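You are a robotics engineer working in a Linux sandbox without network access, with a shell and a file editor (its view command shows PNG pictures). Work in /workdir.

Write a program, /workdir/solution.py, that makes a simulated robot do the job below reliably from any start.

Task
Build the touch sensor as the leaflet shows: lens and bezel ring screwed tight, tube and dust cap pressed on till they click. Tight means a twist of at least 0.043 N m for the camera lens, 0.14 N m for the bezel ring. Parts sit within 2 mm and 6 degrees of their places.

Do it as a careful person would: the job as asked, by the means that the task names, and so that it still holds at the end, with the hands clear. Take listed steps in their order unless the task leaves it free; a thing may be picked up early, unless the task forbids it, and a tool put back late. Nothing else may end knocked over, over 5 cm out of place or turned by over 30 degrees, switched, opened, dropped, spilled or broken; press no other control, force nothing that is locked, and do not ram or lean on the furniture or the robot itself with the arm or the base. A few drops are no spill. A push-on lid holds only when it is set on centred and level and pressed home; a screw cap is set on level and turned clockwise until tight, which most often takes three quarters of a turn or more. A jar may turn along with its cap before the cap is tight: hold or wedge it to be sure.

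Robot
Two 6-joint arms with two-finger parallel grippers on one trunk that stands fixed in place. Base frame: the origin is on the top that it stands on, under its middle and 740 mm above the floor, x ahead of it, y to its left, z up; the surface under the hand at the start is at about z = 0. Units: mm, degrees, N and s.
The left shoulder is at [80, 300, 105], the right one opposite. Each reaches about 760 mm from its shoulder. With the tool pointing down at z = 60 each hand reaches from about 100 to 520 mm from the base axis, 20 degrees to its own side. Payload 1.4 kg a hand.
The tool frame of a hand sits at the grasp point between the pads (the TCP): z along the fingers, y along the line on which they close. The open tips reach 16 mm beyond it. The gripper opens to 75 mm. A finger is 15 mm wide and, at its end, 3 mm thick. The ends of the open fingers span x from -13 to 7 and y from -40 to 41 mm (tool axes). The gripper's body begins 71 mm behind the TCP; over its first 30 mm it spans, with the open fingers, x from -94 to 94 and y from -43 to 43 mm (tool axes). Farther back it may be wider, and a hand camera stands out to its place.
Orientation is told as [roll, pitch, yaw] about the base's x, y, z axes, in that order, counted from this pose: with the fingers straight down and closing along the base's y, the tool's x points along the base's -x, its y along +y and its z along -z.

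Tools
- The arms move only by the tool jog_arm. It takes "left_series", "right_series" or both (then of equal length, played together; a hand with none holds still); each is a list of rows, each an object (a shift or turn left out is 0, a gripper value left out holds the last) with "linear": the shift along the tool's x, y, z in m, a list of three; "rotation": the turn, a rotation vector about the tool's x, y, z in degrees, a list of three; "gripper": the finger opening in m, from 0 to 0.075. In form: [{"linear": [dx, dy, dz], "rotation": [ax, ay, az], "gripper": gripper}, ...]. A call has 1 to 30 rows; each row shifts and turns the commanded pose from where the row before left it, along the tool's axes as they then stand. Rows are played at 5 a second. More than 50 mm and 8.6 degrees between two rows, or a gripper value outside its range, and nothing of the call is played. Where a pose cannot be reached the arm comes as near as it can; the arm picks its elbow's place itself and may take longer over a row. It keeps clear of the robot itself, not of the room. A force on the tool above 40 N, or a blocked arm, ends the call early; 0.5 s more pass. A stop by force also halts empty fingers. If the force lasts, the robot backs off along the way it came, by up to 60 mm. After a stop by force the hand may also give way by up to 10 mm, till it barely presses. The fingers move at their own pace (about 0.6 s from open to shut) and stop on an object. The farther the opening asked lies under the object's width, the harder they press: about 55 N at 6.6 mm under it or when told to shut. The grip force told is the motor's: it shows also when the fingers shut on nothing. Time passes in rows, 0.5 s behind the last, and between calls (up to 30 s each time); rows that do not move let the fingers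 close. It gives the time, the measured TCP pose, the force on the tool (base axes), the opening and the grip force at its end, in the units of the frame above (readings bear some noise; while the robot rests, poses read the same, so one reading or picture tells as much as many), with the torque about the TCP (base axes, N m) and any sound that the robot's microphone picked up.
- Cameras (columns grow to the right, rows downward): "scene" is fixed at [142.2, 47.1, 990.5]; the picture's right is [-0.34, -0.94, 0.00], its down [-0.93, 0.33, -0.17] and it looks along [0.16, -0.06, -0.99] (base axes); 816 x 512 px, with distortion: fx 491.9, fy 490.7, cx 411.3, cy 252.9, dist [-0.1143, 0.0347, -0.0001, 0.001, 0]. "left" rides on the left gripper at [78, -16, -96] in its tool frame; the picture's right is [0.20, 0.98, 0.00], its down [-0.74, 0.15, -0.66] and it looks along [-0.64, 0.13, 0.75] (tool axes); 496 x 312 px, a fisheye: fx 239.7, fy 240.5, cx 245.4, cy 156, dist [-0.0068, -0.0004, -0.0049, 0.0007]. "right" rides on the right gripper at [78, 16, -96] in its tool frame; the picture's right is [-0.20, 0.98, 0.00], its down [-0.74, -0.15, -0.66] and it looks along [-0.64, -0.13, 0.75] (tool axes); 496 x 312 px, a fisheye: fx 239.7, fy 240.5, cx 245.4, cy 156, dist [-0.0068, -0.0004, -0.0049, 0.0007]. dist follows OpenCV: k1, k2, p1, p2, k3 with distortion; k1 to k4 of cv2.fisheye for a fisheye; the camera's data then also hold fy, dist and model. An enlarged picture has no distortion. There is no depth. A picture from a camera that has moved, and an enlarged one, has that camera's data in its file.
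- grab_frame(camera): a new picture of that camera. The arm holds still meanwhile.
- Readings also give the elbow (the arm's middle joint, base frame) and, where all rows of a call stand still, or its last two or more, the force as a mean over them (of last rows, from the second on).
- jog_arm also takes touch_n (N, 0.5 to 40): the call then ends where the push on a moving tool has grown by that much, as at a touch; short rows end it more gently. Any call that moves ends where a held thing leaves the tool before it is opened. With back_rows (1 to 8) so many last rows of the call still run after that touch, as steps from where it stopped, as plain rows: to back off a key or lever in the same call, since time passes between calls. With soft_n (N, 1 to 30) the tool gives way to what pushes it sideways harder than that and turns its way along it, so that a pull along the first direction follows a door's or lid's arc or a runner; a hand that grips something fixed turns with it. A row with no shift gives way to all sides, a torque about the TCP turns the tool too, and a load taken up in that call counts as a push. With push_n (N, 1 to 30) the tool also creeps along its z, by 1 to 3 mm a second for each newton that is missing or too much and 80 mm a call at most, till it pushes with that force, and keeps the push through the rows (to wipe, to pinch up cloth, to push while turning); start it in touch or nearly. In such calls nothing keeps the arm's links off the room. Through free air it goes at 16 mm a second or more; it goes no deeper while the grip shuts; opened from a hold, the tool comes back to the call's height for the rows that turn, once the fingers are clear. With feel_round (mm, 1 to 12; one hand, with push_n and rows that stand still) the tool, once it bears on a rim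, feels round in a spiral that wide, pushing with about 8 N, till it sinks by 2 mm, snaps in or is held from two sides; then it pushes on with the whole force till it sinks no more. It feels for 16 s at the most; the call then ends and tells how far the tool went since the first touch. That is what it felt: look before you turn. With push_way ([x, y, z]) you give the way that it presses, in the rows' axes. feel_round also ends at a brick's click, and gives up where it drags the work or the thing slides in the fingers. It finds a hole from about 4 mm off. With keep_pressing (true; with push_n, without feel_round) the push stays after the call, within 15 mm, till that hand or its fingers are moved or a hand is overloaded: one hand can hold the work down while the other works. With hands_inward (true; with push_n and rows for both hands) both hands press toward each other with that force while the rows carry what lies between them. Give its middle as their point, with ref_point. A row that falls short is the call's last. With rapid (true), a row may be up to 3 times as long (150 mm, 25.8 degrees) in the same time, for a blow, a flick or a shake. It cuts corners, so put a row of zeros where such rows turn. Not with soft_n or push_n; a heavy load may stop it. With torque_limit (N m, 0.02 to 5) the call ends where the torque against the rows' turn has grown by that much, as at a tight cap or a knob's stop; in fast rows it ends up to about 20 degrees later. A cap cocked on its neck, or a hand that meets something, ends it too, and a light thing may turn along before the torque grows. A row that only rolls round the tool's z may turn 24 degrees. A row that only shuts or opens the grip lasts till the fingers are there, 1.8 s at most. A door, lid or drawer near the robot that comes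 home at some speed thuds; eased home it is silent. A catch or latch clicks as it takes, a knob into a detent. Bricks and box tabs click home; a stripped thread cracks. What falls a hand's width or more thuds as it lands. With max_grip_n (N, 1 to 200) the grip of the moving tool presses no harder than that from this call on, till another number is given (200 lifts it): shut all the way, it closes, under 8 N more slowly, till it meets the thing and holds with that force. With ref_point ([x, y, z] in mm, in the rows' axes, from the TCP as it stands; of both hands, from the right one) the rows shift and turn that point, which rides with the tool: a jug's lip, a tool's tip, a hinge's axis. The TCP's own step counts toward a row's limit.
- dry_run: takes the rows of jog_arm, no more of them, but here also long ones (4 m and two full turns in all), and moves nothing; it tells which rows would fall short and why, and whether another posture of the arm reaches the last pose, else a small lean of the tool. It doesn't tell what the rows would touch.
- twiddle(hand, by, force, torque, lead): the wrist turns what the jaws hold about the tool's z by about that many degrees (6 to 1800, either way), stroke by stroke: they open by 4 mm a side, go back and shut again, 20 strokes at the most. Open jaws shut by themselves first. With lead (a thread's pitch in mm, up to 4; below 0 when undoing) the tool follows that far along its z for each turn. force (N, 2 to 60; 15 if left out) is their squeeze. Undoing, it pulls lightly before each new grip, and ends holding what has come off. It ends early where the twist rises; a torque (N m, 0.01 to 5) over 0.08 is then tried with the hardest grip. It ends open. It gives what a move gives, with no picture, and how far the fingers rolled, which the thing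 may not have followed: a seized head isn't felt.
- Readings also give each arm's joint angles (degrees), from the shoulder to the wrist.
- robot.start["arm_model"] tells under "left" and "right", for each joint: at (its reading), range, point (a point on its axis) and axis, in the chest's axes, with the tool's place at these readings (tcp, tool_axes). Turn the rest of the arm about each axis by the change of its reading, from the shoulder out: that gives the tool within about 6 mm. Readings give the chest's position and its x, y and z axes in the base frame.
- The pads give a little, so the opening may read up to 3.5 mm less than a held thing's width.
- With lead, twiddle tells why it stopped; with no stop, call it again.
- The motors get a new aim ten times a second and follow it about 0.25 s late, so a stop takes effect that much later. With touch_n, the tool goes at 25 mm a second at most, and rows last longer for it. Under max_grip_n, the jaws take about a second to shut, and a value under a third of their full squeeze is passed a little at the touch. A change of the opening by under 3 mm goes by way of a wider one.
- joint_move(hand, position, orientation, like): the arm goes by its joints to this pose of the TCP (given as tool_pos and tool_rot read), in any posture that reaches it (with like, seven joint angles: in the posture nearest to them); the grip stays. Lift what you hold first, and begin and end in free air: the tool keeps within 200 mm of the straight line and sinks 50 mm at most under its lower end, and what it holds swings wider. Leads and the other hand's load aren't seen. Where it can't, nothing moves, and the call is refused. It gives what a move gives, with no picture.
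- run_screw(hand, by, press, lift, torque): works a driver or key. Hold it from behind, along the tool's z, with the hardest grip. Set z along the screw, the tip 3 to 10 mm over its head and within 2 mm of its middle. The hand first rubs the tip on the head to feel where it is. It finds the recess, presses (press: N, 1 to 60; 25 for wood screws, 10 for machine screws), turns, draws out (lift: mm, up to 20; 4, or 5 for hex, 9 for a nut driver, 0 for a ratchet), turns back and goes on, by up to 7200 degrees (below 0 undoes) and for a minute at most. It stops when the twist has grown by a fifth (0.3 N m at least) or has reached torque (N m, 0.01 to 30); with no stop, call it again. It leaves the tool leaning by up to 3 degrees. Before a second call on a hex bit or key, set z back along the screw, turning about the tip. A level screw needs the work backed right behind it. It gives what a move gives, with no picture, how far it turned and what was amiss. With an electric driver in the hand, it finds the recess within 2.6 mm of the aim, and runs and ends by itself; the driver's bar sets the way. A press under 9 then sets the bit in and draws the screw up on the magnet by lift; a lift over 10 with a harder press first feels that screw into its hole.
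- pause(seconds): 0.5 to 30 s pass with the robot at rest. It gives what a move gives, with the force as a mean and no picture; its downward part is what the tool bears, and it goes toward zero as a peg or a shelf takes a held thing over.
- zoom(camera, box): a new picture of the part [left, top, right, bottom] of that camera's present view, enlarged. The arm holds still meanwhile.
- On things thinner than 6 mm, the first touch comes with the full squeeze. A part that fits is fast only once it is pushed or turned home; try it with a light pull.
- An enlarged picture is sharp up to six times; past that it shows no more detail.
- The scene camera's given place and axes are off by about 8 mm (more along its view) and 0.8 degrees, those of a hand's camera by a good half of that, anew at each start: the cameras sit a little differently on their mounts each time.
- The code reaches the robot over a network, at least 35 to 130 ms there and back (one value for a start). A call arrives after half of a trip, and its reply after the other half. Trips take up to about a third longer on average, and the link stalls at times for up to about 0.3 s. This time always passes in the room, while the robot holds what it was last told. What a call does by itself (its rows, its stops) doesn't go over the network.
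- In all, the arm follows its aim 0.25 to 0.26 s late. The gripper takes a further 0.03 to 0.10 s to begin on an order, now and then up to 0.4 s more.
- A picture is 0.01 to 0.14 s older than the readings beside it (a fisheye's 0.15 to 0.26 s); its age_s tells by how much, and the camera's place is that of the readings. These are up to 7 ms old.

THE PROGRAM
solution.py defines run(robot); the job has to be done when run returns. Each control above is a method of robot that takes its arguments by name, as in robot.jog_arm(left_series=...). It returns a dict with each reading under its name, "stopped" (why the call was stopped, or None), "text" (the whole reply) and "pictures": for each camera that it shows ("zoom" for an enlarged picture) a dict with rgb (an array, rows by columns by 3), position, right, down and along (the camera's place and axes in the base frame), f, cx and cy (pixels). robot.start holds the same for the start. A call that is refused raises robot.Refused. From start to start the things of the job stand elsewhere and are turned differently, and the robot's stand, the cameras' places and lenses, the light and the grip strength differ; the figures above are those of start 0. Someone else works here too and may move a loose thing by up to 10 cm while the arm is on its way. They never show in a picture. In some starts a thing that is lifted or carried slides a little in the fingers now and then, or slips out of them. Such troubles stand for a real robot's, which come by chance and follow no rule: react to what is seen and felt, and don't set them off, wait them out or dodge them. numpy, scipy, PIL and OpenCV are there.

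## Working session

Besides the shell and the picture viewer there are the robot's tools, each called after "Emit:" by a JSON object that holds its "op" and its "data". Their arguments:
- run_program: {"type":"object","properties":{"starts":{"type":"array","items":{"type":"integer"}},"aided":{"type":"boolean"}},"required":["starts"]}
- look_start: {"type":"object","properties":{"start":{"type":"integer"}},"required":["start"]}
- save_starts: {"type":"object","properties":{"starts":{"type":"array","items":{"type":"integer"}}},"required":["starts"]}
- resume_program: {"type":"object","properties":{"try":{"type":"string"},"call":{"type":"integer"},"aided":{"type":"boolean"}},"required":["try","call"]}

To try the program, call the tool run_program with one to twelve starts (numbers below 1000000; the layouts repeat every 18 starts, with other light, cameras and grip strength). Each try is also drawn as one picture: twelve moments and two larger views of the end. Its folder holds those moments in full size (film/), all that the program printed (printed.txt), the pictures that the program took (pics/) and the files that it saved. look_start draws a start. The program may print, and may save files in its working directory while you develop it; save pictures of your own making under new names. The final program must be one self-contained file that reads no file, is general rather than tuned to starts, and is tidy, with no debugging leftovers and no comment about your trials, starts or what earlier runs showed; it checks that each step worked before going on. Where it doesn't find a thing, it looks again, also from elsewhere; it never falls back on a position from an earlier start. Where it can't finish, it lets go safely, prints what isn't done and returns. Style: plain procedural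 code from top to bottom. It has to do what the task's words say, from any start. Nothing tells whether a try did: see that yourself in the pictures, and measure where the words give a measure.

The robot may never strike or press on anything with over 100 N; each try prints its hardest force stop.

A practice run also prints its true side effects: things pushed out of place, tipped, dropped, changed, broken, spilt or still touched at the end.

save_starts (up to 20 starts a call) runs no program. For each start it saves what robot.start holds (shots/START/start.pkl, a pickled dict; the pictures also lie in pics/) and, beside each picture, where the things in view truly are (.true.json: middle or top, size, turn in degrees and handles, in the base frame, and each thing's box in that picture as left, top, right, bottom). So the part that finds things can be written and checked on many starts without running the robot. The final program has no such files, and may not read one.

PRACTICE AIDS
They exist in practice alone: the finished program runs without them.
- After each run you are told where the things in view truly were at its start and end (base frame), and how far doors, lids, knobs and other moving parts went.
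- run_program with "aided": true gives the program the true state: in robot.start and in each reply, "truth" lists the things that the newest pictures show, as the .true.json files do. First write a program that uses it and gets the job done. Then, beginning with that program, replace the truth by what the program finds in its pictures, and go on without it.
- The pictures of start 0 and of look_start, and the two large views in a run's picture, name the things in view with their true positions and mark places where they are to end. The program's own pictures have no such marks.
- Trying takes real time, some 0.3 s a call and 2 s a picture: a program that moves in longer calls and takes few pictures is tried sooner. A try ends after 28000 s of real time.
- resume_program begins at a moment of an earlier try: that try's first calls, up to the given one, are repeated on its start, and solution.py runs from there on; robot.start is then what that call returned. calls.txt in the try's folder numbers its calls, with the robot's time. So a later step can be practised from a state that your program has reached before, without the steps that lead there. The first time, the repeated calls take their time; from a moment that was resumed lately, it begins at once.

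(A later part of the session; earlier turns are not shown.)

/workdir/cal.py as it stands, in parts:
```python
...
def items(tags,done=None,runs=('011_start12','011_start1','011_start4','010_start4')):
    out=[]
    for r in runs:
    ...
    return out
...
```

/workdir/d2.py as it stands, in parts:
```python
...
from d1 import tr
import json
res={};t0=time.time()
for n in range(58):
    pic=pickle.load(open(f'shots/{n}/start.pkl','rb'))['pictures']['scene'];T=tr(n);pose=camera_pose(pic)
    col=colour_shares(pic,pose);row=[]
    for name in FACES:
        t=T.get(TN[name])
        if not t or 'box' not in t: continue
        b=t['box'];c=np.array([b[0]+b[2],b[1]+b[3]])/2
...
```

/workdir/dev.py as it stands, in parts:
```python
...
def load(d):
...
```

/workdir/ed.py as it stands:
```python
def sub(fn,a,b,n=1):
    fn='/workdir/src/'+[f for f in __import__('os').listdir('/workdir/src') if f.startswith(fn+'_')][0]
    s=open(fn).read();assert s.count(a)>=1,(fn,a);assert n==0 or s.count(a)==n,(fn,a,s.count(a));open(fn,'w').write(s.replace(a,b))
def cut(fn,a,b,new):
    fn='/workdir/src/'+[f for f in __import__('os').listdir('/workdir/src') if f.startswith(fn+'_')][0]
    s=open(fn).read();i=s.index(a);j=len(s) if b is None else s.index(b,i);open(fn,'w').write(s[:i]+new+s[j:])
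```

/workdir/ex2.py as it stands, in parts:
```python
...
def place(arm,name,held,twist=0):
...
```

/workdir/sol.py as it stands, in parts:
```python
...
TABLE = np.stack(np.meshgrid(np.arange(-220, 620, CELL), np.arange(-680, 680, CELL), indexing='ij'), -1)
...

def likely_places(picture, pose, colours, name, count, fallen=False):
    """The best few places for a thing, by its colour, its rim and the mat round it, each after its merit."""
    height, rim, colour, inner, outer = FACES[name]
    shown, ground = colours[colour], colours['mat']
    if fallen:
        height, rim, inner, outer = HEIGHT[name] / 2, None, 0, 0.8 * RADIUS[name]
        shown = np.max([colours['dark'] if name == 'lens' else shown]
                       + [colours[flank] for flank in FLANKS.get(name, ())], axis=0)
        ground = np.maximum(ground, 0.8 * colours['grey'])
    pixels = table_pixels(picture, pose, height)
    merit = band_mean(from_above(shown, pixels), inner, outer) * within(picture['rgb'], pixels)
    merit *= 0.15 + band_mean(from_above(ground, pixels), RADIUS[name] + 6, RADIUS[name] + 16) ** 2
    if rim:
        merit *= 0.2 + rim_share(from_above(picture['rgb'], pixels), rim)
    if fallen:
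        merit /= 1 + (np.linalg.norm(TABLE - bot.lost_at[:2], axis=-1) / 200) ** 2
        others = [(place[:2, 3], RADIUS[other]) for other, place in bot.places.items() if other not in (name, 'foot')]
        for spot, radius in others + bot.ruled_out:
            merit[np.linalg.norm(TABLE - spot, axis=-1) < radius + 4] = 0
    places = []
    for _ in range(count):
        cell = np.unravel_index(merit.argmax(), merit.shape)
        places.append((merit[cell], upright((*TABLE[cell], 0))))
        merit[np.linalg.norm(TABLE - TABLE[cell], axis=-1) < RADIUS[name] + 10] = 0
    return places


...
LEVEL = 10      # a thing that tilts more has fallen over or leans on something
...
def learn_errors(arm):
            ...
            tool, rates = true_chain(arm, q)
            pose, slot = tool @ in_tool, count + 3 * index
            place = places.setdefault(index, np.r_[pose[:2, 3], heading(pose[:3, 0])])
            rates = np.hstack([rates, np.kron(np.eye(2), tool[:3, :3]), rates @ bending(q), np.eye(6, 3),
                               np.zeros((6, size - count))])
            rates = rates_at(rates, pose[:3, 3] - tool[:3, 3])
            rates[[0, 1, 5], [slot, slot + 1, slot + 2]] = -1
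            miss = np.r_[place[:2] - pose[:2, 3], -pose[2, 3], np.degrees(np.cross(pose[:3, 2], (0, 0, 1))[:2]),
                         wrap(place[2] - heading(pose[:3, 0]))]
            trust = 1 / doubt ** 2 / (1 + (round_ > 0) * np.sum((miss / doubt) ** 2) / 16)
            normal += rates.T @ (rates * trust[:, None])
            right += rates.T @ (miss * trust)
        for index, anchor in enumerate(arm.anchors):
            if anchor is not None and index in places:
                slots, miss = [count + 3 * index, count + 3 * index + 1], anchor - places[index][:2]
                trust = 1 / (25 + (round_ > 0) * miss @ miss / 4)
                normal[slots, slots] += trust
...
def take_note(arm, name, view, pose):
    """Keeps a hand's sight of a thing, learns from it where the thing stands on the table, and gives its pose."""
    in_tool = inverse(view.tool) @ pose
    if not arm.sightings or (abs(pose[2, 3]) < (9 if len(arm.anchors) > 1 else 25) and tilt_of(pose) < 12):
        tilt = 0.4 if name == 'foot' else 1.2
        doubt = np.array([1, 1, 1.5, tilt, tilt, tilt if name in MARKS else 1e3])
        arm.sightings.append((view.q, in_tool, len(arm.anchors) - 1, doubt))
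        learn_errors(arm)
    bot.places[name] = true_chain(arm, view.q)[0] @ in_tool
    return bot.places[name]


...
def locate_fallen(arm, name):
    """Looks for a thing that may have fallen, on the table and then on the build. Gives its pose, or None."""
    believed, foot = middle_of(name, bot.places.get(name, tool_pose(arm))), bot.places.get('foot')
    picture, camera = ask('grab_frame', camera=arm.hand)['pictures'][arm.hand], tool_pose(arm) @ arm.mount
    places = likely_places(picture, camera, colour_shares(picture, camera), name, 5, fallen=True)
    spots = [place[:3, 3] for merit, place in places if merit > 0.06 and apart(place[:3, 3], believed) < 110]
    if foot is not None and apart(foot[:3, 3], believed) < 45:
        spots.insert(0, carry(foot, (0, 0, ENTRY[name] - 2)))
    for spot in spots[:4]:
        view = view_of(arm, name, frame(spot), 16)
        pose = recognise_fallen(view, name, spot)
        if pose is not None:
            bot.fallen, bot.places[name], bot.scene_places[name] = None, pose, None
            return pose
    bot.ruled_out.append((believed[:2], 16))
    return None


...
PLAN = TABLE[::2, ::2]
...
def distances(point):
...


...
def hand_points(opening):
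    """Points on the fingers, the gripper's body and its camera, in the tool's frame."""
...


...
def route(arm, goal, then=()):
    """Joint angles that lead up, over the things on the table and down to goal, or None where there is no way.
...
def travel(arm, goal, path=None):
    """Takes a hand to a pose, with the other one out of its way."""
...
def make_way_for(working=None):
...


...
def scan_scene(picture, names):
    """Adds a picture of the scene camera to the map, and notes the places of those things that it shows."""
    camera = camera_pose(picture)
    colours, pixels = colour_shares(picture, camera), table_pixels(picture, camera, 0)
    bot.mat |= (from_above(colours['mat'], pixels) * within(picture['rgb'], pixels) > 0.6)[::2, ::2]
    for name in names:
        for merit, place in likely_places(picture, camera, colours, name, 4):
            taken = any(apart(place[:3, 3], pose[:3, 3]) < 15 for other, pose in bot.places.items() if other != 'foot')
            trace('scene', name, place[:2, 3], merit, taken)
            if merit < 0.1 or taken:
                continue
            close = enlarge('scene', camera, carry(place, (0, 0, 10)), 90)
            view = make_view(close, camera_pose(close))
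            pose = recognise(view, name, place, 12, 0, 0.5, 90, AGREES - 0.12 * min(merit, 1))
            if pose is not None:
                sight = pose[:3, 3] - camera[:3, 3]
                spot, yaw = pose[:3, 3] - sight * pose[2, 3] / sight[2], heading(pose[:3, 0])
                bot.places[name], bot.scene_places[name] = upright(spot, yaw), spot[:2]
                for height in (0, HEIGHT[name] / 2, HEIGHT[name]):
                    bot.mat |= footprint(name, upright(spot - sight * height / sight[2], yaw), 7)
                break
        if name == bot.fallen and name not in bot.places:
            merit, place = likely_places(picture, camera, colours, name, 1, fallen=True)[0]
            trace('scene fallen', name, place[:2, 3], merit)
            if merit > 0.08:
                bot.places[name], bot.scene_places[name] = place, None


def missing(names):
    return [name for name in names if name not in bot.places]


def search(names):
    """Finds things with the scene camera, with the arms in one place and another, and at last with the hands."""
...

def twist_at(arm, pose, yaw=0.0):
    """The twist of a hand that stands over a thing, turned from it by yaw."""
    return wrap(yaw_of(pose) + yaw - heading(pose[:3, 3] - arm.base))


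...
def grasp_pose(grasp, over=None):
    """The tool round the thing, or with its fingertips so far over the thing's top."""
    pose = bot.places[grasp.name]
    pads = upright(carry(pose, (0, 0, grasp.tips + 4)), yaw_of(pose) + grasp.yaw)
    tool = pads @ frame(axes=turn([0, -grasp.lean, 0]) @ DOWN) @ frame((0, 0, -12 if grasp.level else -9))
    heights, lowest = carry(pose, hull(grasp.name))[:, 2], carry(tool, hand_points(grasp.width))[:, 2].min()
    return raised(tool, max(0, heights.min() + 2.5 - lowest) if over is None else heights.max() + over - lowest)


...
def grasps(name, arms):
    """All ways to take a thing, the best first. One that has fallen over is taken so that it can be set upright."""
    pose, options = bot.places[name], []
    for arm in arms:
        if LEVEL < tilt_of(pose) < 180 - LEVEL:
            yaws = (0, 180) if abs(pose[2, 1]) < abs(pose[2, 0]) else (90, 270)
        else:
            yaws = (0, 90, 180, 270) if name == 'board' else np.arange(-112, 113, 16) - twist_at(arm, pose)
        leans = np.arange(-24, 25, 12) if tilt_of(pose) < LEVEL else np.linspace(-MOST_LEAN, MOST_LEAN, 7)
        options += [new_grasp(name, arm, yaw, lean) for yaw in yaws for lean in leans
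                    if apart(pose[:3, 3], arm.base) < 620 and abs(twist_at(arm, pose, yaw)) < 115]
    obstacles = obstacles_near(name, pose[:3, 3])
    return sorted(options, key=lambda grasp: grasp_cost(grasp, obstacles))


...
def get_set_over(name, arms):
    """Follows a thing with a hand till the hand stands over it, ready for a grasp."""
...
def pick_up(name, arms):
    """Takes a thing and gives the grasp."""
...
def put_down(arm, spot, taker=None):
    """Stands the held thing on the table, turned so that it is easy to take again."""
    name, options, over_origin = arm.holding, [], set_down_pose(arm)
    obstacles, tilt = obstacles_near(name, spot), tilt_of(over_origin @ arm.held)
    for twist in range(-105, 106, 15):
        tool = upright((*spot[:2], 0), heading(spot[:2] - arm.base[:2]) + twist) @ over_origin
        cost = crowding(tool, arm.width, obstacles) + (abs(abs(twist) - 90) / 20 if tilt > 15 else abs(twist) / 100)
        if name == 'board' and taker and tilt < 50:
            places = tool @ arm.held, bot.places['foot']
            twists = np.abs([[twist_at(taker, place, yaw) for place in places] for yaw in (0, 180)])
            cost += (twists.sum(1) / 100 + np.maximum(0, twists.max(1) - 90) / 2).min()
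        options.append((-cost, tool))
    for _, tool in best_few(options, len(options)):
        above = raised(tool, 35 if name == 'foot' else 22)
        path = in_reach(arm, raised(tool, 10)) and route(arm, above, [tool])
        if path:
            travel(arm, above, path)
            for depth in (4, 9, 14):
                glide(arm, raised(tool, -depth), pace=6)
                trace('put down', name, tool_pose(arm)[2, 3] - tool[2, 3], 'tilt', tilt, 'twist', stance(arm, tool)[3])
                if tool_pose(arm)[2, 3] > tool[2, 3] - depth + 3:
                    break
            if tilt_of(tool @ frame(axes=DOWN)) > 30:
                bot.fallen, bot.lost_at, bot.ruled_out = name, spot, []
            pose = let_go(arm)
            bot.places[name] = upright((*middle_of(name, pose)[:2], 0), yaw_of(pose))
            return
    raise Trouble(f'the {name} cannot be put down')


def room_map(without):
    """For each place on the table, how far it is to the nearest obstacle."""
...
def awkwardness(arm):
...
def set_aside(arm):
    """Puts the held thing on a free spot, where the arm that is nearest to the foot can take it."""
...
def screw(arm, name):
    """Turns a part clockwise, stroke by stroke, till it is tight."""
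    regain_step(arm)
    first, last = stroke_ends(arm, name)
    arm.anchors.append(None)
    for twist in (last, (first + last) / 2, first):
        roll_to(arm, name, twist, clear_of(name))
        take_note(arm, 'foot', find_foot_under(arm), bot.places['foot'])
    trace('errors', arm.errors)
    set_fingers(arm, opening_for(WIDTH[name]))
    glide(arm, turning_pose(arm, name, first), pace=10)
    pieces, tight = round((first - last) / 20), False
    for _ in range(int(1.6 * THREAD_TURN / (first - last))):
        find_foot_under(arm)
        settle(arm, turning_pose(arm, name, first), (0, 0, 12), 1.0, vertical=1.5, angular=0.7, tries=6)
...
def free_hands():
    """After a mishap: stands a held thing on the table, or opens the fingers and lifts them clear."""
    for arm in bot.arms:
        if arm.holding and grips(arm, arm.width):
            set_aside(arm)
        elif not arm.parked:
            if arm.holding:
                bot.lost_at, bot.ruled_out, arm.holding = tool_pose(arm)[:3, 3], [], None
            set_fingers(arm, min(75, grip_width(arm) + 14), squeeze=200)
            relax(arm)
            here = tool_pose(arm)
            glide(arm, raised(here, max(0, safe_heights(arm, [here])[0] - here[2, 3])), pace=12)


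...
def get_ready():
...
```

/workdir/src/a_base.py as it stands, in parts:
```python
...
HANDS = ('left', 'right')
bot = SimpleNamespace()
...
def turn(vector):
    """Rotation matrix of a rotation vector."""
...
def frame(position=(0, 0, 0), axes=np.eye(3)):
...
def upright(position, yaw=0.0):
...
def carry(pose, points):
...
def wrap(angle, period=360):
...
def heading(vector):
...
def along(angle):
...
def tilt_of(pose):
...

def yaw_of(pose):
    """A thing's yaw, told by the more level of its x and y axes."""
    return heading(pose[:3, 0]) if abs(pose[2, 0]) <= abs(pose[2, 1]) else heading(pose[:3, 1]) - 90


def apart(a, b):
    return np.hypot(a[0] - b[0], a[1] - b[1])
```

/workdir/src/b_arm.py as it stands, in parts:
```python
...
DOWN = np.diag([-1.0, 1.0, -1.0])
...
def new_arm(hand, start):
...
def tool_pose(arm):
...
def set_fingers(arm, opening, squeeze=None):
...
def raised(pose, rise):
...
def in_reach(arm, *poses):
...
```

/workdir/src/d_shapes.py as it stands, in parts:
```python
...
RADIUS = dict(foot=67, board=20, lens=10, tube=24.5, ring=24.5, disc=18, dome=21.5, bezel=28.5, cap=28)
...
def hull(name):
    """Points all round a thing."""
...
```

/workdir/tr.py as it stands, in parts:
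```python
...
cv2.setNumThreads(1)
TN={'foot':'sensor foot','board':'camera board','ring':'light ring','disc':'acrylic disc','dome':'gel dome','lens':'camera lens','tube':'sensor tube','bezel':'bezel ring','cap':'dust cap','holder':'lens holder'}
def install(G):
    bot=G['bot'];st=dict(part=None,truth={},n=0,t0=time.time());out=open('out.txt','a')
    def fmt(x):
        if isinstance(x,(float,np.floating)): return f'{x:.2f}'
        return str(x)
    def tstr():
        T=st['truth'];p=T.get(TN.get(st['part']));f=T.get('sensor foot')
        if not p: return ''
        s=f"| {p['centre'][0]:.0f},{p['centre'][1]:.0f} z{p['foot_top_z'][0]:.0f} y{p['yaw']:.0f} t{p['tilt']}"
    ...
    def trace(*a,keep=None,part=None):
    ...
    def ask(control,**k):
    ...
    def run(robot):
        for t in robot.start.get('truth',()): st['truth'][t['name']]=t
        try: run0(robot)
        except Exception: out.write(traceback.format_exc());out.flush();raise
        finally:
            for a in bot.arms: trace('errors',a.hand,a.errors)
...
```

```bash
cd /workdir && cat > e1.py <<'E'
from ed import *
cut('a','def yaw_of(','def apart(','')
sub('h','''def twist_at(arm, pose, yaw=0.0):
    """The twist of a hand that stands over a thing, turned from it by yaw."""
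    return wrap(yaw_of(pose) + yaw - heading(pose[:3, 3] - arm.base))
''','''def hand_yaw(pose, yaw):
    """The yaw of a hand that stands over a thing, turned from it by yaw about the thing's own axis."""
    return heading(pose[:3, :3] @ along(yaw + 90)) - 90


def twist_at(arm, pose, yaw=0.0):
    return wrap(hand_yaw(pose, yaw) - heading(pose[:3, 3] - arm.base))
''')
sub('h','yaw_of(pose) + grasp.yaw)','hand_yaw(pose, grasp.yaw))')
sub('h','yaw_of(pose))','heading(pose[:3, 0]))')
sub('h','np.arange(-112, 113, 16) - twist_at','np.arange(-176, 177, 16) - twist_at')
sub('e','name, count, fallen=False):\n    """The best few places for a thing, by its colour, its rim and the mat round it, each after its merit."""',
 'name, count, fell_at=None):\n    """The best few places for a thing, by its colour, its rim and the mat round it, each after its merit.\n\n    fell_at: the spot near which the thing may lie any way up.\n    """')
sub('e','    if fallen:\n','    if fell_at is not None:\n',2)
sub('e','''TABLE - bot.lost_at[:2], axis=-1) / 200) ** 2
        others = [(place[:2, 3], RADIUS[other]) for other, place in bot.places.items() if other not in (name, 'foot')]
        for spot, radius in others + bot.ruled_out:
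            merit[np.linalg.norm(TABLE - spot, axis=-1) < radius + 4] = 0
''','''TABLE - fell_at[:2], axis=-1) / 200) ** 2
        for other in set(bot.places) - {name, 'foot'}:
            merit[np.linalg.norm(TABLE - bot.places[other][:2, 3], axis=-1) < RADIUS[other] + 4] = 0
''')
sub('f','name, 5, fallen=True)','name, 5, believed)')
sub('f','''            bot.fallen, bot.places[name], bot.scene_places[name] = None, pose, None
''','''            arm.anchors.append(None)
            bot.fallen, bot.places[name], bot.scene_places[name] = None, pose, None
''')
sub('f','bot.ruled_out.append((believed[:2], 16))','bot.ruled_out.append(believed)')
sub('f',"if not arm.sightings or (abs(pose[2, 3]) < (9 if len(arm.anchors) > 1 else 25) and tilt_of(pose) < 12):",
 "if abs(pose[2, 3]) < (9 if len(arm.sightings) > 2 else 35) and tilt_of(pose) < LEVEL + 4 * (not arm.sightings):")
cut('g',"        if name == bot.fallen and",'def missing(','''        if name == bot.fallen and name not in bot.places:
            places = [place for merit, place in likely_places(picture, camera, colours, name, 5, bot.lost_at)
                      if merit > 0.08 and all(apart(place[:3, 3], spot) > 20 for spot in bot.ruled_out)]
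            trace('scene fallen', name, [place[:2, 3] for place in places])
            if places:
                bot.places[name], bot.scene_places[name] = places[0], None
            else:
                bot.ruled_out = []


''')
sub('j','elif not arm.parked:','elif arm.holding or not arm.parked:')
E
python3 e1.py && cat > xp.py <<'E'
"""practice: drop parts on purpose, then set them upright with the program's own recovery"""
import numpy as np
def run(G,robot,parts,st,seed):
    globals().update({k:v for k,v in G.items() if k not in('run',)})
    rng=np.random.default_rng(seed)
    bot.robot, bot.reply, bot.sounds = robot, robot.start, ''
    bot.arms = [new_arm(hand, robot.start) for hand in HANDS]
    bot.places, bot.scene_places, bot.seats, bot.done = {}, {}, {}, []
    bot.mat, bot.fallen, bot.lost_at = np.zeros(PLAN.shape[:2], bool), None, np.zeros(3)
    get_ready()
    cost0=G['grasp_cost']
    for name in parts:
        if bot.reply['t']>950: break
        bot.failed_grasps, bot.fallen, bot.ruled_out = [], None, []
        trace('=====',name,part=name)
        try:
            search([name])
            G['grasp_cost']=lambda g,o:cost0(g,o)-(9 if abs(g.lean)>20 else 0)
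            try: g=pick_up(name,bot.arms)
            finally: G['grasp_cost']=cost0
            arm=g.arm;room=room_map(name);c=np.maximum(0,110-room)/4+awkwardness(arm)+distances(np.array([280,0]))/100
            spot=PLAN[np.unravel_index(c.argmin(),c.shape)]
            L=rng.uniform(45,68) if name in('board','lens') else rng.uniform(60,80)
            opts=[]
            for tw in rng.permutation([90,-90,60,-60,30,-30,0,110,-110]):
                tool=upright((*spot,0),heading(spot-arm.base[:2])+tw)@frame(axes=turn([0,L*(1 if g.lean>=0 else -1),0])@DOWN)
                low=min(carry(tool,hand_points(75))[:,2].min()-14,carry(tool@arm.held,hull(name))[:,2].min()-25)
                tool=raised(tool,-low)
                path=in_reach(arm,tool) and route(arm,tool)
                if path: travel(arm,tool,path);break
            trace('PRINT drop at tilt',tilt_of(tool_pose(arm)@arm.held))
            set_fingers(arm,75,200);ask('pause',seconds=1.5)
            trace('PRINT landed')
        except (Trouble,robot.Refused) as t: print('setup',t)
        bot.fallen=name;mishap=True;t0=bot.reply['t']
        for _ in range(7):
            if bot.reply['t']>t0+330: break
            try:
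                if mishap: free_hands()
                mishap=False
                search([name])
                g=get_set_over(name,bot.arms)
                if g.level: trace('PRINT level');break
                g=pick_up(name,bot.arms);set_aside(g.arm);trace('PRINT handled')
            except (Trouble,robot.Refused) as t:
                print(name,t);bot.fallen=name;mishap=True
    free_hands();make_way_for()
E
python3 - <<'E'
s=open('/workdir/tr.py').read()
s=s.replace("        odd=[","        if r.get('t',0)>CAP: raise Overtime()\n        odd=[")
s=s.replace("def install(G):","CAP=1450\nclass Overtime(BaseException): pass\ndef install(G):")
s=s.replace("        try: run0(robot)\n","""        import json
        mode=json.load(open('/workdir/mode.json'));f=st['truth'].get('sensor foot');key=f and f"{f['centre'][0]:.0f},{f['centre'][1]:.0f}"
        try:
            if key in mode:
                import xp;xp.run(G,robot,mode[key],st,int(time.time()*1000)%100000)
            else: run0(robot)
        except Overtime: trace('PRINT overtime')
""")
open('/workdir/tr.py','w').write(s)
import json,glob
for i in range(18):
    T=json.load(open(glob.glob(f'/workdir/shots/{i}/pics/*scene.true.json')[0] if glob.glob(f'/workdir/shots/{i}/pics/*scene.true.json') else glob.glob(f'/workdir/shots/{i}/*scene*true.json')[0]))
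    T=T if isinstance(T,list) else T.get('things',T)
    f=[t for t in T if t['name']=='sensor foot'];print(i,f and f[0]['centre'])
E
```

```text
0 [358.0, -3.0, 15.0]
1 [164.0, -70.0, 15.0]
2 [279.0, -73.0, 15.0]
3 [297.0, -57.0, 15.0]
4 [137.0, 86.0, 15.0]
5 [423.0, -143.0, 15.0]
6 [228.0, 28.0, 15.0]
7 [228.0, 92.0, 15.0]
8 [159.0, 16.0, 15.0]
9 [297.0, 49.0, 15.0]
10 [209.0, 67.0, 15.0]
11 [428.0, 105.0, 15.0]
12 [124.0, 81.0, 15.0]
13 [379.0, -6.0, 15.0]
14 [420.0, 18.0, 15.0]
15 [306.0, -64.0, 15.0]
16 [268.0, 55.0, 15.0]
17 [236.0, -153.0, 15.0]
```

```bash
cd /workdir && ls && wc -l src/* && cat build.py && cat tr.py && cat xp.py
```

```text
__pycache__
ba.py
build.py
bundle.py
c1.py
c2.py
c3.py
c4.py
c5.py
cal.py
calall.pkl
calall2.pkl
calall3.pkl
calfoot.pkl
calpairs.pkl
d1.py
d2.py
d3.py
dev.py
dv.py
e1.py
ed.py
ex.py
ex2.py
ex3.py
f1.py
f2.py
f3.py
f4.py
f5.py
footD.pkl
insp.pkl
j2.py
j3.py
j4.py
j5.py
jl.py
kin.py
lay.py
lg.py
models.py
mont.py
old
pics
plot.py
runs
shots
sm.py
sol.py
solution.py
src
start0
t1.py
t10.py
t2.py
t3.py
t4.py
t7.py
tr.py
undef.py
v1.py
v2.py
v3.py
v4.py
v5.py
v6.py
vis.py
vw.py
xp.py
z4.pkl
   85 src/a_base.py
  248 src/b_arm.py
  198 src/c_fit.py
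  125 src/d_shapes.py
  112 src/e_find.py
  204 src/f_look.py
  191 src/g_travel.py
  288 src/h_handle.py
  280 src/i_build.py
   93 src/j_main.py
 1824 total
import glob,sys,re
s=''.join(open(f).read() for f in sorted(glob.glob('/workdir/src/[a-z]_*.py'))).rstrip('\n')+'\n'
open('/workdir/sol.py','w').write(s+'\n\ndef trace(*a,**k): pass\n')
if '--dev' in sys.argv:
    open('/workdir/solution.py','w').write(s+"\n\nimport sys; sys.path.insert(0,'/workdir')\nimport tr; tr.install(globals())\n")
if '--final' in sys.argv:
    s=''.join(l for l in s.splitlines(True) if not l.lstrip().startswith('trace('))
    assert 'trace' not in s
    open('/workdir/solution.py','w').write(s)
"""development wrapper: tracing with truth, kept views"""
import sys,pickle,time,os,traceback,builtins
import numpy as np,cv2
np.set_printoptions(precision=1,suppress=True,linewidth=250)
cv2.setNumThreads(1)
TN={'foot':'sensor foot','board':'camera board','ring':'light ring','disc':'acrylic disc','dome':'gel dome','lens':'camera lens','tube':'sensor tube','bezel':'bezel ring','cap':'dust cap','holder':'lens holder'}
CAP=1450
class Overtime(BaseException): pass
def install(G):
    bot=G['bot'];st=dict(part=None,truth={},n=0,t0=time.time());out=open('out.txt','a')
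    def fmt(x):
        if isinstance(x,(float,np.floating)): return f'{x:.2f}'
        return str(x)
    def tstr():
        T=st['truth'];p=T.get(TN.get(st['part']));f=T.get('sensor foot')
        if not p: return ''
        s=f"| {p['centre'][0]:.0f},{p['centre'][1]:.0f} z{p['foot_top_z'][0]:.0f} y{p['yaw']:.0f} t{p['tilt']}"
        if f:
            d=np.array(p['centre'][:2])-f['centre'][:2]
            if np.hypot(*d)<25:
                d=G['turn']([0,0,-f['yaw']])[:2,:2]@d;s=f"| rel {d[0]:.1f},{d[1]:.1f} z{p['foot_top_z'][0]:.0f} y{p['yaw']:.0f} t{p['tilt']}"
            s+=f" F {f['centre'][0]:.0f},{f['centre'][1]:.0f} y{f['yaw']:.0f}"
        return s
    def trace(*a,keep=None,part=None):
        if part: st['part']=part
        tag=''
        if keep:
            v,shape,pose=keep;d={k:x for k,x in vars(v).items() if k not in('sharp','soft','rgb')};d['png']=cv2.imencode('.png',v.rgb,[cv2.IMWRITE_PNG_COMPRESSION,1])[1]
            with open('views.pkl','ab') as f: pickle.dump(dict(n=st['n'],tag=' '.join(map(fmt,a[:2])),args=a,view=d,shape=shape,pose=pose,t=bot.reply['t'],truth=dict(st['truth']),done=list(bot.done),part=st['part'],foot=bot.places.get('foot')),f)
            tag=f"#{st['n']}";st['n']+=1
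        out.write(f"{bot.reply['t']:.0f} {' '.join(map(fmt,a))} {tag} {tstr()}\n");out.flush()
    def pr(*a):
        trace('PRINT',*a);builtins.print(f"{bot.reply['t']:.0f}",*a)
    G['trace']=trace;G['print']=pr
    ask0=G['ask'];lg=open('log.pkl','wb')
    def ask(control,**k):
        try: r=ask0(control,**k)
        except bot.robot.Refused as e: trace('REFUSED',control,str(e)[:200]);raise
        for t in r.get('truth',()):
            o=st['truth'].get(t['name'])
            if o and t['name']!=TN.get(st['part']) and np.hypot(o['centre'][0]-t['centre'][0],o['centre'][1]-t['centre'][1])>25 and t['foot_top_z'][0]<3 and not any(a.holding for a in bot.arms if a.holding=='foot'): trace('MOVED',t['name'],o['centre'],t['centre'],t['tilt'])
            elif o and t['name']==TN.get(st['part']) and np.hypot(o['centre'][0]-t['centre'][0],o['centre'][1]-t['centre'][1])>12 and not any(a.holding for a in bot.arms): trace('MOVED',t['name'],o['centre'],t['centre'],t['tilt'])
            st['truth'][t['name']]=t
        pickle.dump((control,k,{a:b for a,b in r.items() if a not in('pictures','text')},{a.hand:a.aim.copy() for a in bot.arms}),lg);lg.flush()
        if r.get('t',0)>CAP: raise Overtime()
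        odd=[l for l in r['text'].split('\n') if any(w in l for w in('stopped','out of reach','leant','heard','fall short'))]
        if odd: trace('NOTE',control,[l[:170] for l in odd])
        return r
    G['ask']=ask
    run0=G['run']
    def run(robot):
        for t in robot.start.get('truth',()): st['truth'][t['name']]=t
        import json
        mode=json.load(open('/workdir/mode.json'));f=st['truth'].get('sensor foot');key=f and f"{f['centre'][0]:.0f},{f['centre'][1]:.0f}"
        try:
            if key in mode:
                import xp;xp.run(G,robot,mode[key],st,int(time.time()*1000)%100000)
            else: run0(robot)
        except Overtime: trace('PRINT overtime')
        except Exception: out.write(traceback.format_exc());out.flush();raise
        finally:
            for a in bot.arms: trace('errors',a.hand,a.errors)
            trace('END real',time.time()-st['t0'],'cpu',time.process_time())
    G['run']=run
"""practice: drop parts on purpose, then set them upright with the program's own recovery"""
import numpy as np
def run(G,robot,parts,st,seed):
    globals().update({k:v for k,v in G.items() if k not in('run',)})
    rng=np.random.default_rng(seed)
    bot.robot, bot.reply, bot.sounds = robot, robot.start, ''
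    bot.arms = [new_arm(hand, robot.start) for hand in HANDS]
    bot.places, bot.scene_places, bot.seats, bot.done = {}, {}, {}, []
    bot.mat, bot.fallen, bot.lost_at = np.zeros(PLAN.shape[:2], bool), None, np.zeros(3)
    get_ready()
    cost0=G['grasp_cost']
    for name in parts:
        if bot.reply['t']>950: break
        bot.failed_grasps, bot.fallen, bot.ruled_out = [], None, []
        trace('=====',name,part=name)
        try:
            search([name])
            G['grasp_cost']=lambda g,o:cost0(g,o)-(9 if abs(g.lean)>20 else 0)
            try: g=pick_up(name,bot.arms)
            finally: G['grasp_cost']=cost0
            arm=g.arm;room=room_map(name);c=np.maximum(0,110-room)/4+awkwardness(arm)+distances(np.array([280,0]))/100
            spot=PLAN[np.unravel_index(c.argmin(),c.shape)]
            L=rng.uniform(45,68) if name in('board','lens') else rng.uniform(60,80)
            opts=[]
            for tw in rng.permutation([90,-90,60,-60,30,-30,0,110,-110]):
                tool=upright((*spot,0),heading(spot-arm.base[:2])+tw)@frame(axes=turn([0,L*(1 if g.lean>=0 else -1),0])@DOWN)
                low=min(carry(tool,hand_points(75))[:,2].min()-14,carry(tool@arm.held,hull(name))[:,2].min()-25)
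                tool=raised(tool,-low)
                path=in_reach(arm,tool) and route(arm,tool)
                if path: travel(arm,tool,path);break
            trace('PRINT drop at tilt',tilt_of(tool_pose(arm)@arm.held))
            set_fingers(arm,75,200);ask('pause',seconds=1.5)
            trace('PRINT landed')
        except (Trouble,robot.Refused) as t: print('setup',t)
        bot.fallen=name;mishap=True;t0=bot.reply['t']
        for _ in range(7):
            if bot.reply['t']>t0+330: break
            try:
                if mishap: free_hands()
                mishap=False
                search([name])
                g=get_set_over(name,bot.arms)
                if g.level: trace('PRINT level');break
                g=pick_up(name,bot.arms);set_aside(g.arm);trace('PRINT handled')
            except (Trouble,robot.Refused) as t:
                print(name,t);bot.fallen=name;mishap=True
    free_hands();make_way_for()
```

```bash
cd /workdir && cat src/a_base.py src/b_arm.py
```

```text
"""Builds the touch sensor on its foot, part by part, guided by the cameras.

Lengths are in mm, angles in degrees, forces in N. A pose is a 4 x 4 matrix in the base frame.
"""
from types import SimpleNamespace

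import cv2
import numpy as np

HANDS = ('left', 'right')
bot = SimpleNamespace()


class Trouble(Exception):
    """A step did not work out."""


# ---------------------------------------------------------------- poses

def turn(vector):
    """Rotation matrix of a rotation vector."""
    return cv2.Rodrigues(np.radians(np.asarray(vector, float)))[0]


def turn_vector(matrix):
    """Rotation vector of a rotation matrix."""
    skew = np.array([matrix[2, 1] - matrix[1, 2], matrix[0, 2] - matrix[2, 0], matrix[1, 0] - matrix[0, 1]]) / 2
    sine, cosine = np.linalg.norm(skew), (np.trace(matrix) - 1) / 2
    if sine < 1e-6 and cosine < 0:
        return np.degrees(cv2.Rodrigues(np.ascontiguousarray(matrix))[0].ravel())
    return np.degrees(skew * np.arctan2(sine, cosine) / max(sine, 1e-12))


def frame(position=(0, 0, 0), axes=np.eye(3)):
    pose = np.eye(4)
    pose[:3, :3], pose[:3, 3] = axes, position
    return pose


def upright(position, yaw=0.0):
    return frame(position, turn([0, 0, yaw]))


def inverse(pose):
    return frame(-pose[:3, :3].T @ pose[:3, 3], pose[:3, :3].T)


def carry(pose, points):
    return np.asarray(points, float) @ pose[:3, :3].T + pose[:3, 3]


def nudged(pose, step):
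    """The pose shifted by step[:3] and turned about its own origin by step[3:]."""
    return frame(pose[:3, 3] + step[:3], turn(step[3:]) @ pose[:3, :3])


def gap_between(start, goal):
    """The step that nudges start to goal."""
    return np.r_[goal[:3, 3] - start[:3, 3], turn_vector(goal[:3, :3] @ start[:3, :3].T)]


def squared_up(columns):
    u, _, vt = np.linalg.svd(np.array(columns, float).T)
    return u @ vt


def wrap(angle, period=360):
    return (angle + period / 2) % period - period / 2


def heading(vector):
    return np.degrees(np.arctan2(vector[1], vector[0]))


def along(angle):
    return np.array([np.cos(np.radians(angle)), np.sin(np.radians(angle)), 0])


def tilt_of(pose):
    return np.degrees(np.arccos(np.clip(pose[2, 2], -1, 1)))


def apart(a, b):
    return np.hypot(a[0] - b[0], a[1] - b[1])


# ---------------------------------------------------------------- arms

DOWN = np.diag([-1.0, 1.0, -1.0])
JOINTS = [0, 1, 3, 4, 5, 6]
STIFFNESS = np.radians([80, 80, 80, 10, 10, 10])        # N m a degree
FRICTION = np.array([0.28, 0.95, 0.75, 0.52, 0.48, 0.55])   # degrees by which a sliding joint trails
SAG = np.array([0, -0.15, -0.15, 0, 0, 0])
FOOT_WEIGHT = 7


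def ask(control, **arguments):
    reply = getattr(bot.robot, control)(**arguments)
    if 'left_tool_pos' in reply:
        bot.reply = reply
    bot.sounds += str(reply.get('heard', ''))
    return reply


def new_arm(hand, start):
    told, chest = start['arm_model'][hand], np.array(start['chest position'])
    axes = np.array(told['axis'])[JOINTS]
    arm = SimpleNamespace(hand=hand, side=1 if hand == 'left' else -1,
                          at=np.array(told['at'])[JOINTS], limits=np.array(told['range'])[JOINTS],
                          points=np.array(told['point'])[JOINTS] + chest,
                          axes=axes / np.linalg.norm(axes, axis=1)[:, None],
                          tool=frame(told['tcp'] + chest, squared_up(told['tool_axes'])),
                          errors=np.zeros(17), sightings=[], anchors=[], friction=np.array([FRICTION, FRICTION]),
                          parked=False, holding=None, held=None, width=0)
    arm.base = arm.points[0]
    arm.aim = joints(arm)
    arm.mount = inverse(read_pose(arm)) @ camera_pose(start['pictures'][hand])
    return arm


def camera_pose(picture):
    return frame(picture['position'], squared_up([picture['right'], picture['down'], picture['along']]))


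def read_pose(arm):
    roll, pitch, yaw = bot.reply[arm.hand + '_tool_rot']
    axes = turn([0, 0, yaw]) @ turn([0, pitch, 0]) @ turn([roll, 0, 0]) @ DOWN
    return frame(bot.reply[arm.hand + '_tool_pos'], axes)


def chain(arm, q):
    """Tool pose as the motors tell it, and its change with each joint (mm and degrees a degree)."""
    axes, shift = np.eye(3), np.zeros(3)
    spins, hubs = np.zeros((6, 3)), np.zeros((6, 3))
    for j in range(6):
        spins[j], hubs[j] = axes @ arm.axes[j], axes @ arm.points[j] + shift
        axes = axes @ turn(arm.axes[j] * (q[j] - arm.at[j]))
        shift = hubs[j] - axes @ arm.points[j]
    pose = frame(shift, axes) @ arm.tool
    return pose, np.vstack([np.radians(np.cross(spins, pose[:3, 3] - hubs)).T, spins.T])


def bending(q):
    """How far the shoulder and the elbow give under the arm's weight, by the unit of their two errors."""
    upper, fore = np.sin(np.radians(q[1])), np.sin(np.radians(q[1] + q[2]))
    return np.array([[0, upper + fore - 1.3, 0, 0, 0, 0], [0, 0, fore - 0.9, 0, 0, 0]]).T


def true_chain(arm, q):
    """As chain, but with the errors of this arm that the pictures have brought out."""
    pose, rates = chain(arm, q + arm.errors[:6] + bending(q) @ arm.errors[12:14])
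    tool = pose @ frame(arm.errors[6:9], turn(arm.errors[9:12]))
    return frame(arm.errors[14:]) @ tool, rates_at(rates, tool[:3, 3] - pose[:3, 3])


def rates_at(rates, lever):
    return np.vstack([rates[:3] + np.radians(np.cross(rates[3:].T, lever)).T, rates[3:]])


def solve(arm, goal, q=None, model=true_chain):
    """Joint angles for a tool pose, or None where there are none."""
    if q is None:
        azimuth = heading(goal[:3, 3] - arm.base)
        twist = wrap(heading(goal[:3, 1]) - 90 - azimuth)
        q = [azimuth * arm.axes[0, 2], 25, 80, 75, 90, twist * np.sign(arm.axes[5, 2])]
    q, weight = np.array(q, float), np.array([1, 1, 1, 3, 3, 3])
    for _ in range(40):
        pose, rates = model(arm, q)
        miss, rates = gap_between(pose, goal) * weight, rates * weight[:, None]
        if np.abs(miss).max() < 2e-3:
            return q
        step = np.linalg.solve(rates.T @ rates + 1e-3 * np.eye(6), rates.T @ miss)
        q += step * min(1, 20 / np.abs(step).max())
    return None


def allowed(arm, q, margin=3.6):
    return q is not None and np.all(q > arm.limits[:, 0] + margin) and np.all(q < arm.limits[:, 1] - margin)


def joints(arm):
    rough = np.array(bot.reply[arm.hand + '_joint angles'])[JOINTS]
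    fine = solve(arm, read_pose(arm), rough, chain)
    return rough if fine is None else fine


def tool_pose(arm):
    return true_chain(arm, joints(arm))[0]


def grip_width(arm):
    return bot.reply[arm.hand + '_grip_width']


def row_between(arm, start, end):
    step = inverse(chain(arm, start)[0]) @ chain(arm, end)[0]
    return {'linear': (step[:3, 3] / 1000).tolist(), 'rotation': turn_vector(step[:3, :3]).tolist()}


def size_of(row):
    """How many rows of the greatest length a row amounts to."""
    return max(np.linalg.norm(row['linear']) / 0.045, np.linalg.norm(row['rotation']) / 8.2)


def fell_short(reply):
    return any('out of reach' in key or 'fall short' in key for key in reply)


def passable(arm, path):
    """Whether the arm could go through these joint angles without meeting its limits or the robot."""
    stations = [arm.aim] + list(path[::-(len(path) // 30 + 1)][::-1])
    rows = [row_between(arm, start, end) for start, end in zip(stations, stations[1:])]
    try:
        return not fell_short(ask('dry_run', **{arm.hand + '_series': rows}))
    except bot.robot.Refused:
        return False


def follow(arm, path, rest=0):
    """Leads the motors' aim through joint angles, and then rests for some rows."""
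    stations = [arm.aim]
    for q in list(path) + [path[-1]] * rest:
        parts = int(size_of(row_between(arm, stations[-1], q))) + 1
        stations += list(np.linspace(stations[-1], q, parts + 1)[1:])
    for first in range(0, len(stations) - 1, 30):
        leg = stations[first:first + 31]
        rows = [row_between(arm, start, end) for start, end in zip(leg, leg[1:])]
        reply = ask('jog_arm', **{arm.hand + '_series': rows})
        cut_short = reply['stopped'] or fell_short(reply)
        arm.aim = joints(arm) if cut_short else leg[-1]
        if arm.holding and not grips(arm, arm.width):
            raise Trouble(f'the {arm.holding} has slipped out')
        if cut_short:
            raise Trouble(reply['stopped'] or 'a move fell short')


def grips(arm, width):
    return -5 < grip_width(arm) - width < 3


def regain_step(arm):
    """Sets the motors' aim to a known pose again, as it drifts from the sum of the rows."""
    if arm.holding == 'foot':
        return
    hand, q = arm.hand, joints(arm)
    try:
        ask('joint_move', hand=hand, position=bot.reply[hand + '_tool_pos'],
            orientation=bot.reply[hand + '_tool_rot'], like=bot.reply[hand + '_joint angles'])
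        arm.aim = q
    except bot.robot.Refused:
        pass


def set_fingers(arm, opening, squeeze=None):
    limit = {} if squeeze is None else {'max_grip_n': squeeze}
    ask('jog_arm', **{arm.hand + '_series': [{'gripper': opening / 1000}]}, **limit)


def bearing(arm, q, force=0):
    """The motors' aim that holds the arm at these joint angles, with the fingertips pressing down by force."""
    force -= FOOT_WEIGHT * (arm.holding == 'foot')
    return q + SAG - np.degrees(chain(arm, q)[1][2] * force) / 1000 / STIFFNESS


def with_lead(arm, path, force=0):
    """The path with each joint's aim so far ahead as its friction will make it trail."""
    led, way, last = [], np.zeros(6), joints(arm)
    for q in path:
        way = np.clip(way + (q - last) / 0.15, -1, 1)
        led.append(bearing(arm, q, force) + way * FRICTION)
        last = q
    return led


def eased(count):
    return (1 - np.cos(np.pi * np.arange(1, count + 1) / count)) / 2


def postures(arm, poses):
    """Joint angles for each tool pose. Where one is too far or high, the fingers lean outward as little as needed."""
    path, lean = [], 0
    for pose in poses:
        for lean in range(max(0, lean - 4), 61, 2):
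            swing = turn(-lean * along(heading(pose[:3, 3] - arm.base) + 90))
            q = solve(arm, frame(pose[:3, 3], swing @ pose[:3, :3]), path[-1] if path else None)
            if allowed(arm, q):
                break
        else:
            raise Trouble('a pose is out of reach')
        path.append(q)
    return path


def glide(arm, goal, pace=20, rest=2):
    """Moves the tool along a straight line, by about pace mm a row."""
    here = tool_pose(arm)
    step = gap_between(here, goal)
    count = int(1.5 * max(np.linalg.norm(step[:3]) / pace, np.linalg.norm(step[3:]) / 7.5)) + 1
    follow(arm, with_lead(arm, postures(arm, [nudged(here, step * share) for share in eased(count)])), rest)


def raised(pose, rise):
    return frame((0, 0, rise)) @ pose


def relax(arm, rows=1):
    """Aims the motors where the arm is, so that it neither presses nor creeps."""
    follow(arm, np.linspace(arm.aim, bearing(arm, joints(arm)), rows + 1)[1:])


def settle(arm, goal, tip, sideways, vertical, angular, tries):
    """Works the joints against their friction till a point of the tool is where the goal pose has it."""
    tip, slack = frame(tip), np.array([sideways, sideways, vertical, angular, angular, angular])
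    arm.friction = (arm.friction + FRICTION) / 2
    for _ in range(tries):
        q = joints(arm)
        pose, rates = true_chain(arm, q)
        miss = gap_between(pose @ tip, goal @ tip) / slack
        if max(np.hypot(*miss[:2]), np.abs(miss[2:]).max()) < 1:
            break
        rates = rates_at(rates, pose[:3, :3] @ tip[:3, 3]) / slack[:, None]
        step = np.linalg.solve(rates.T @ rates + np.eye(6), rates.T @ miss)
        way, sides = np.clip(step / 0.08, -1, 1), (np.int_(step > 0), np.arange(6))
        follow(arm, [q + step + SAG + way * arm.friction[sides]])
        shortfall = (q + step - joints(arm)) * way * (np.abs(way) == 1)
        arm.friction[sides] = np.clip(arm.friction[sides] + np.clip(0.6 * shortfall, -0.1, 0.15), 0.1, 1.8)
    relax(arm)
    trace('settled', _, gap_between(tool_pose(arm) @ tip, goal @ tip))


def in_reach(arm, *poses):
    return all(allowed(arm, solve(arm, pose), 4) for pose in poses)
```

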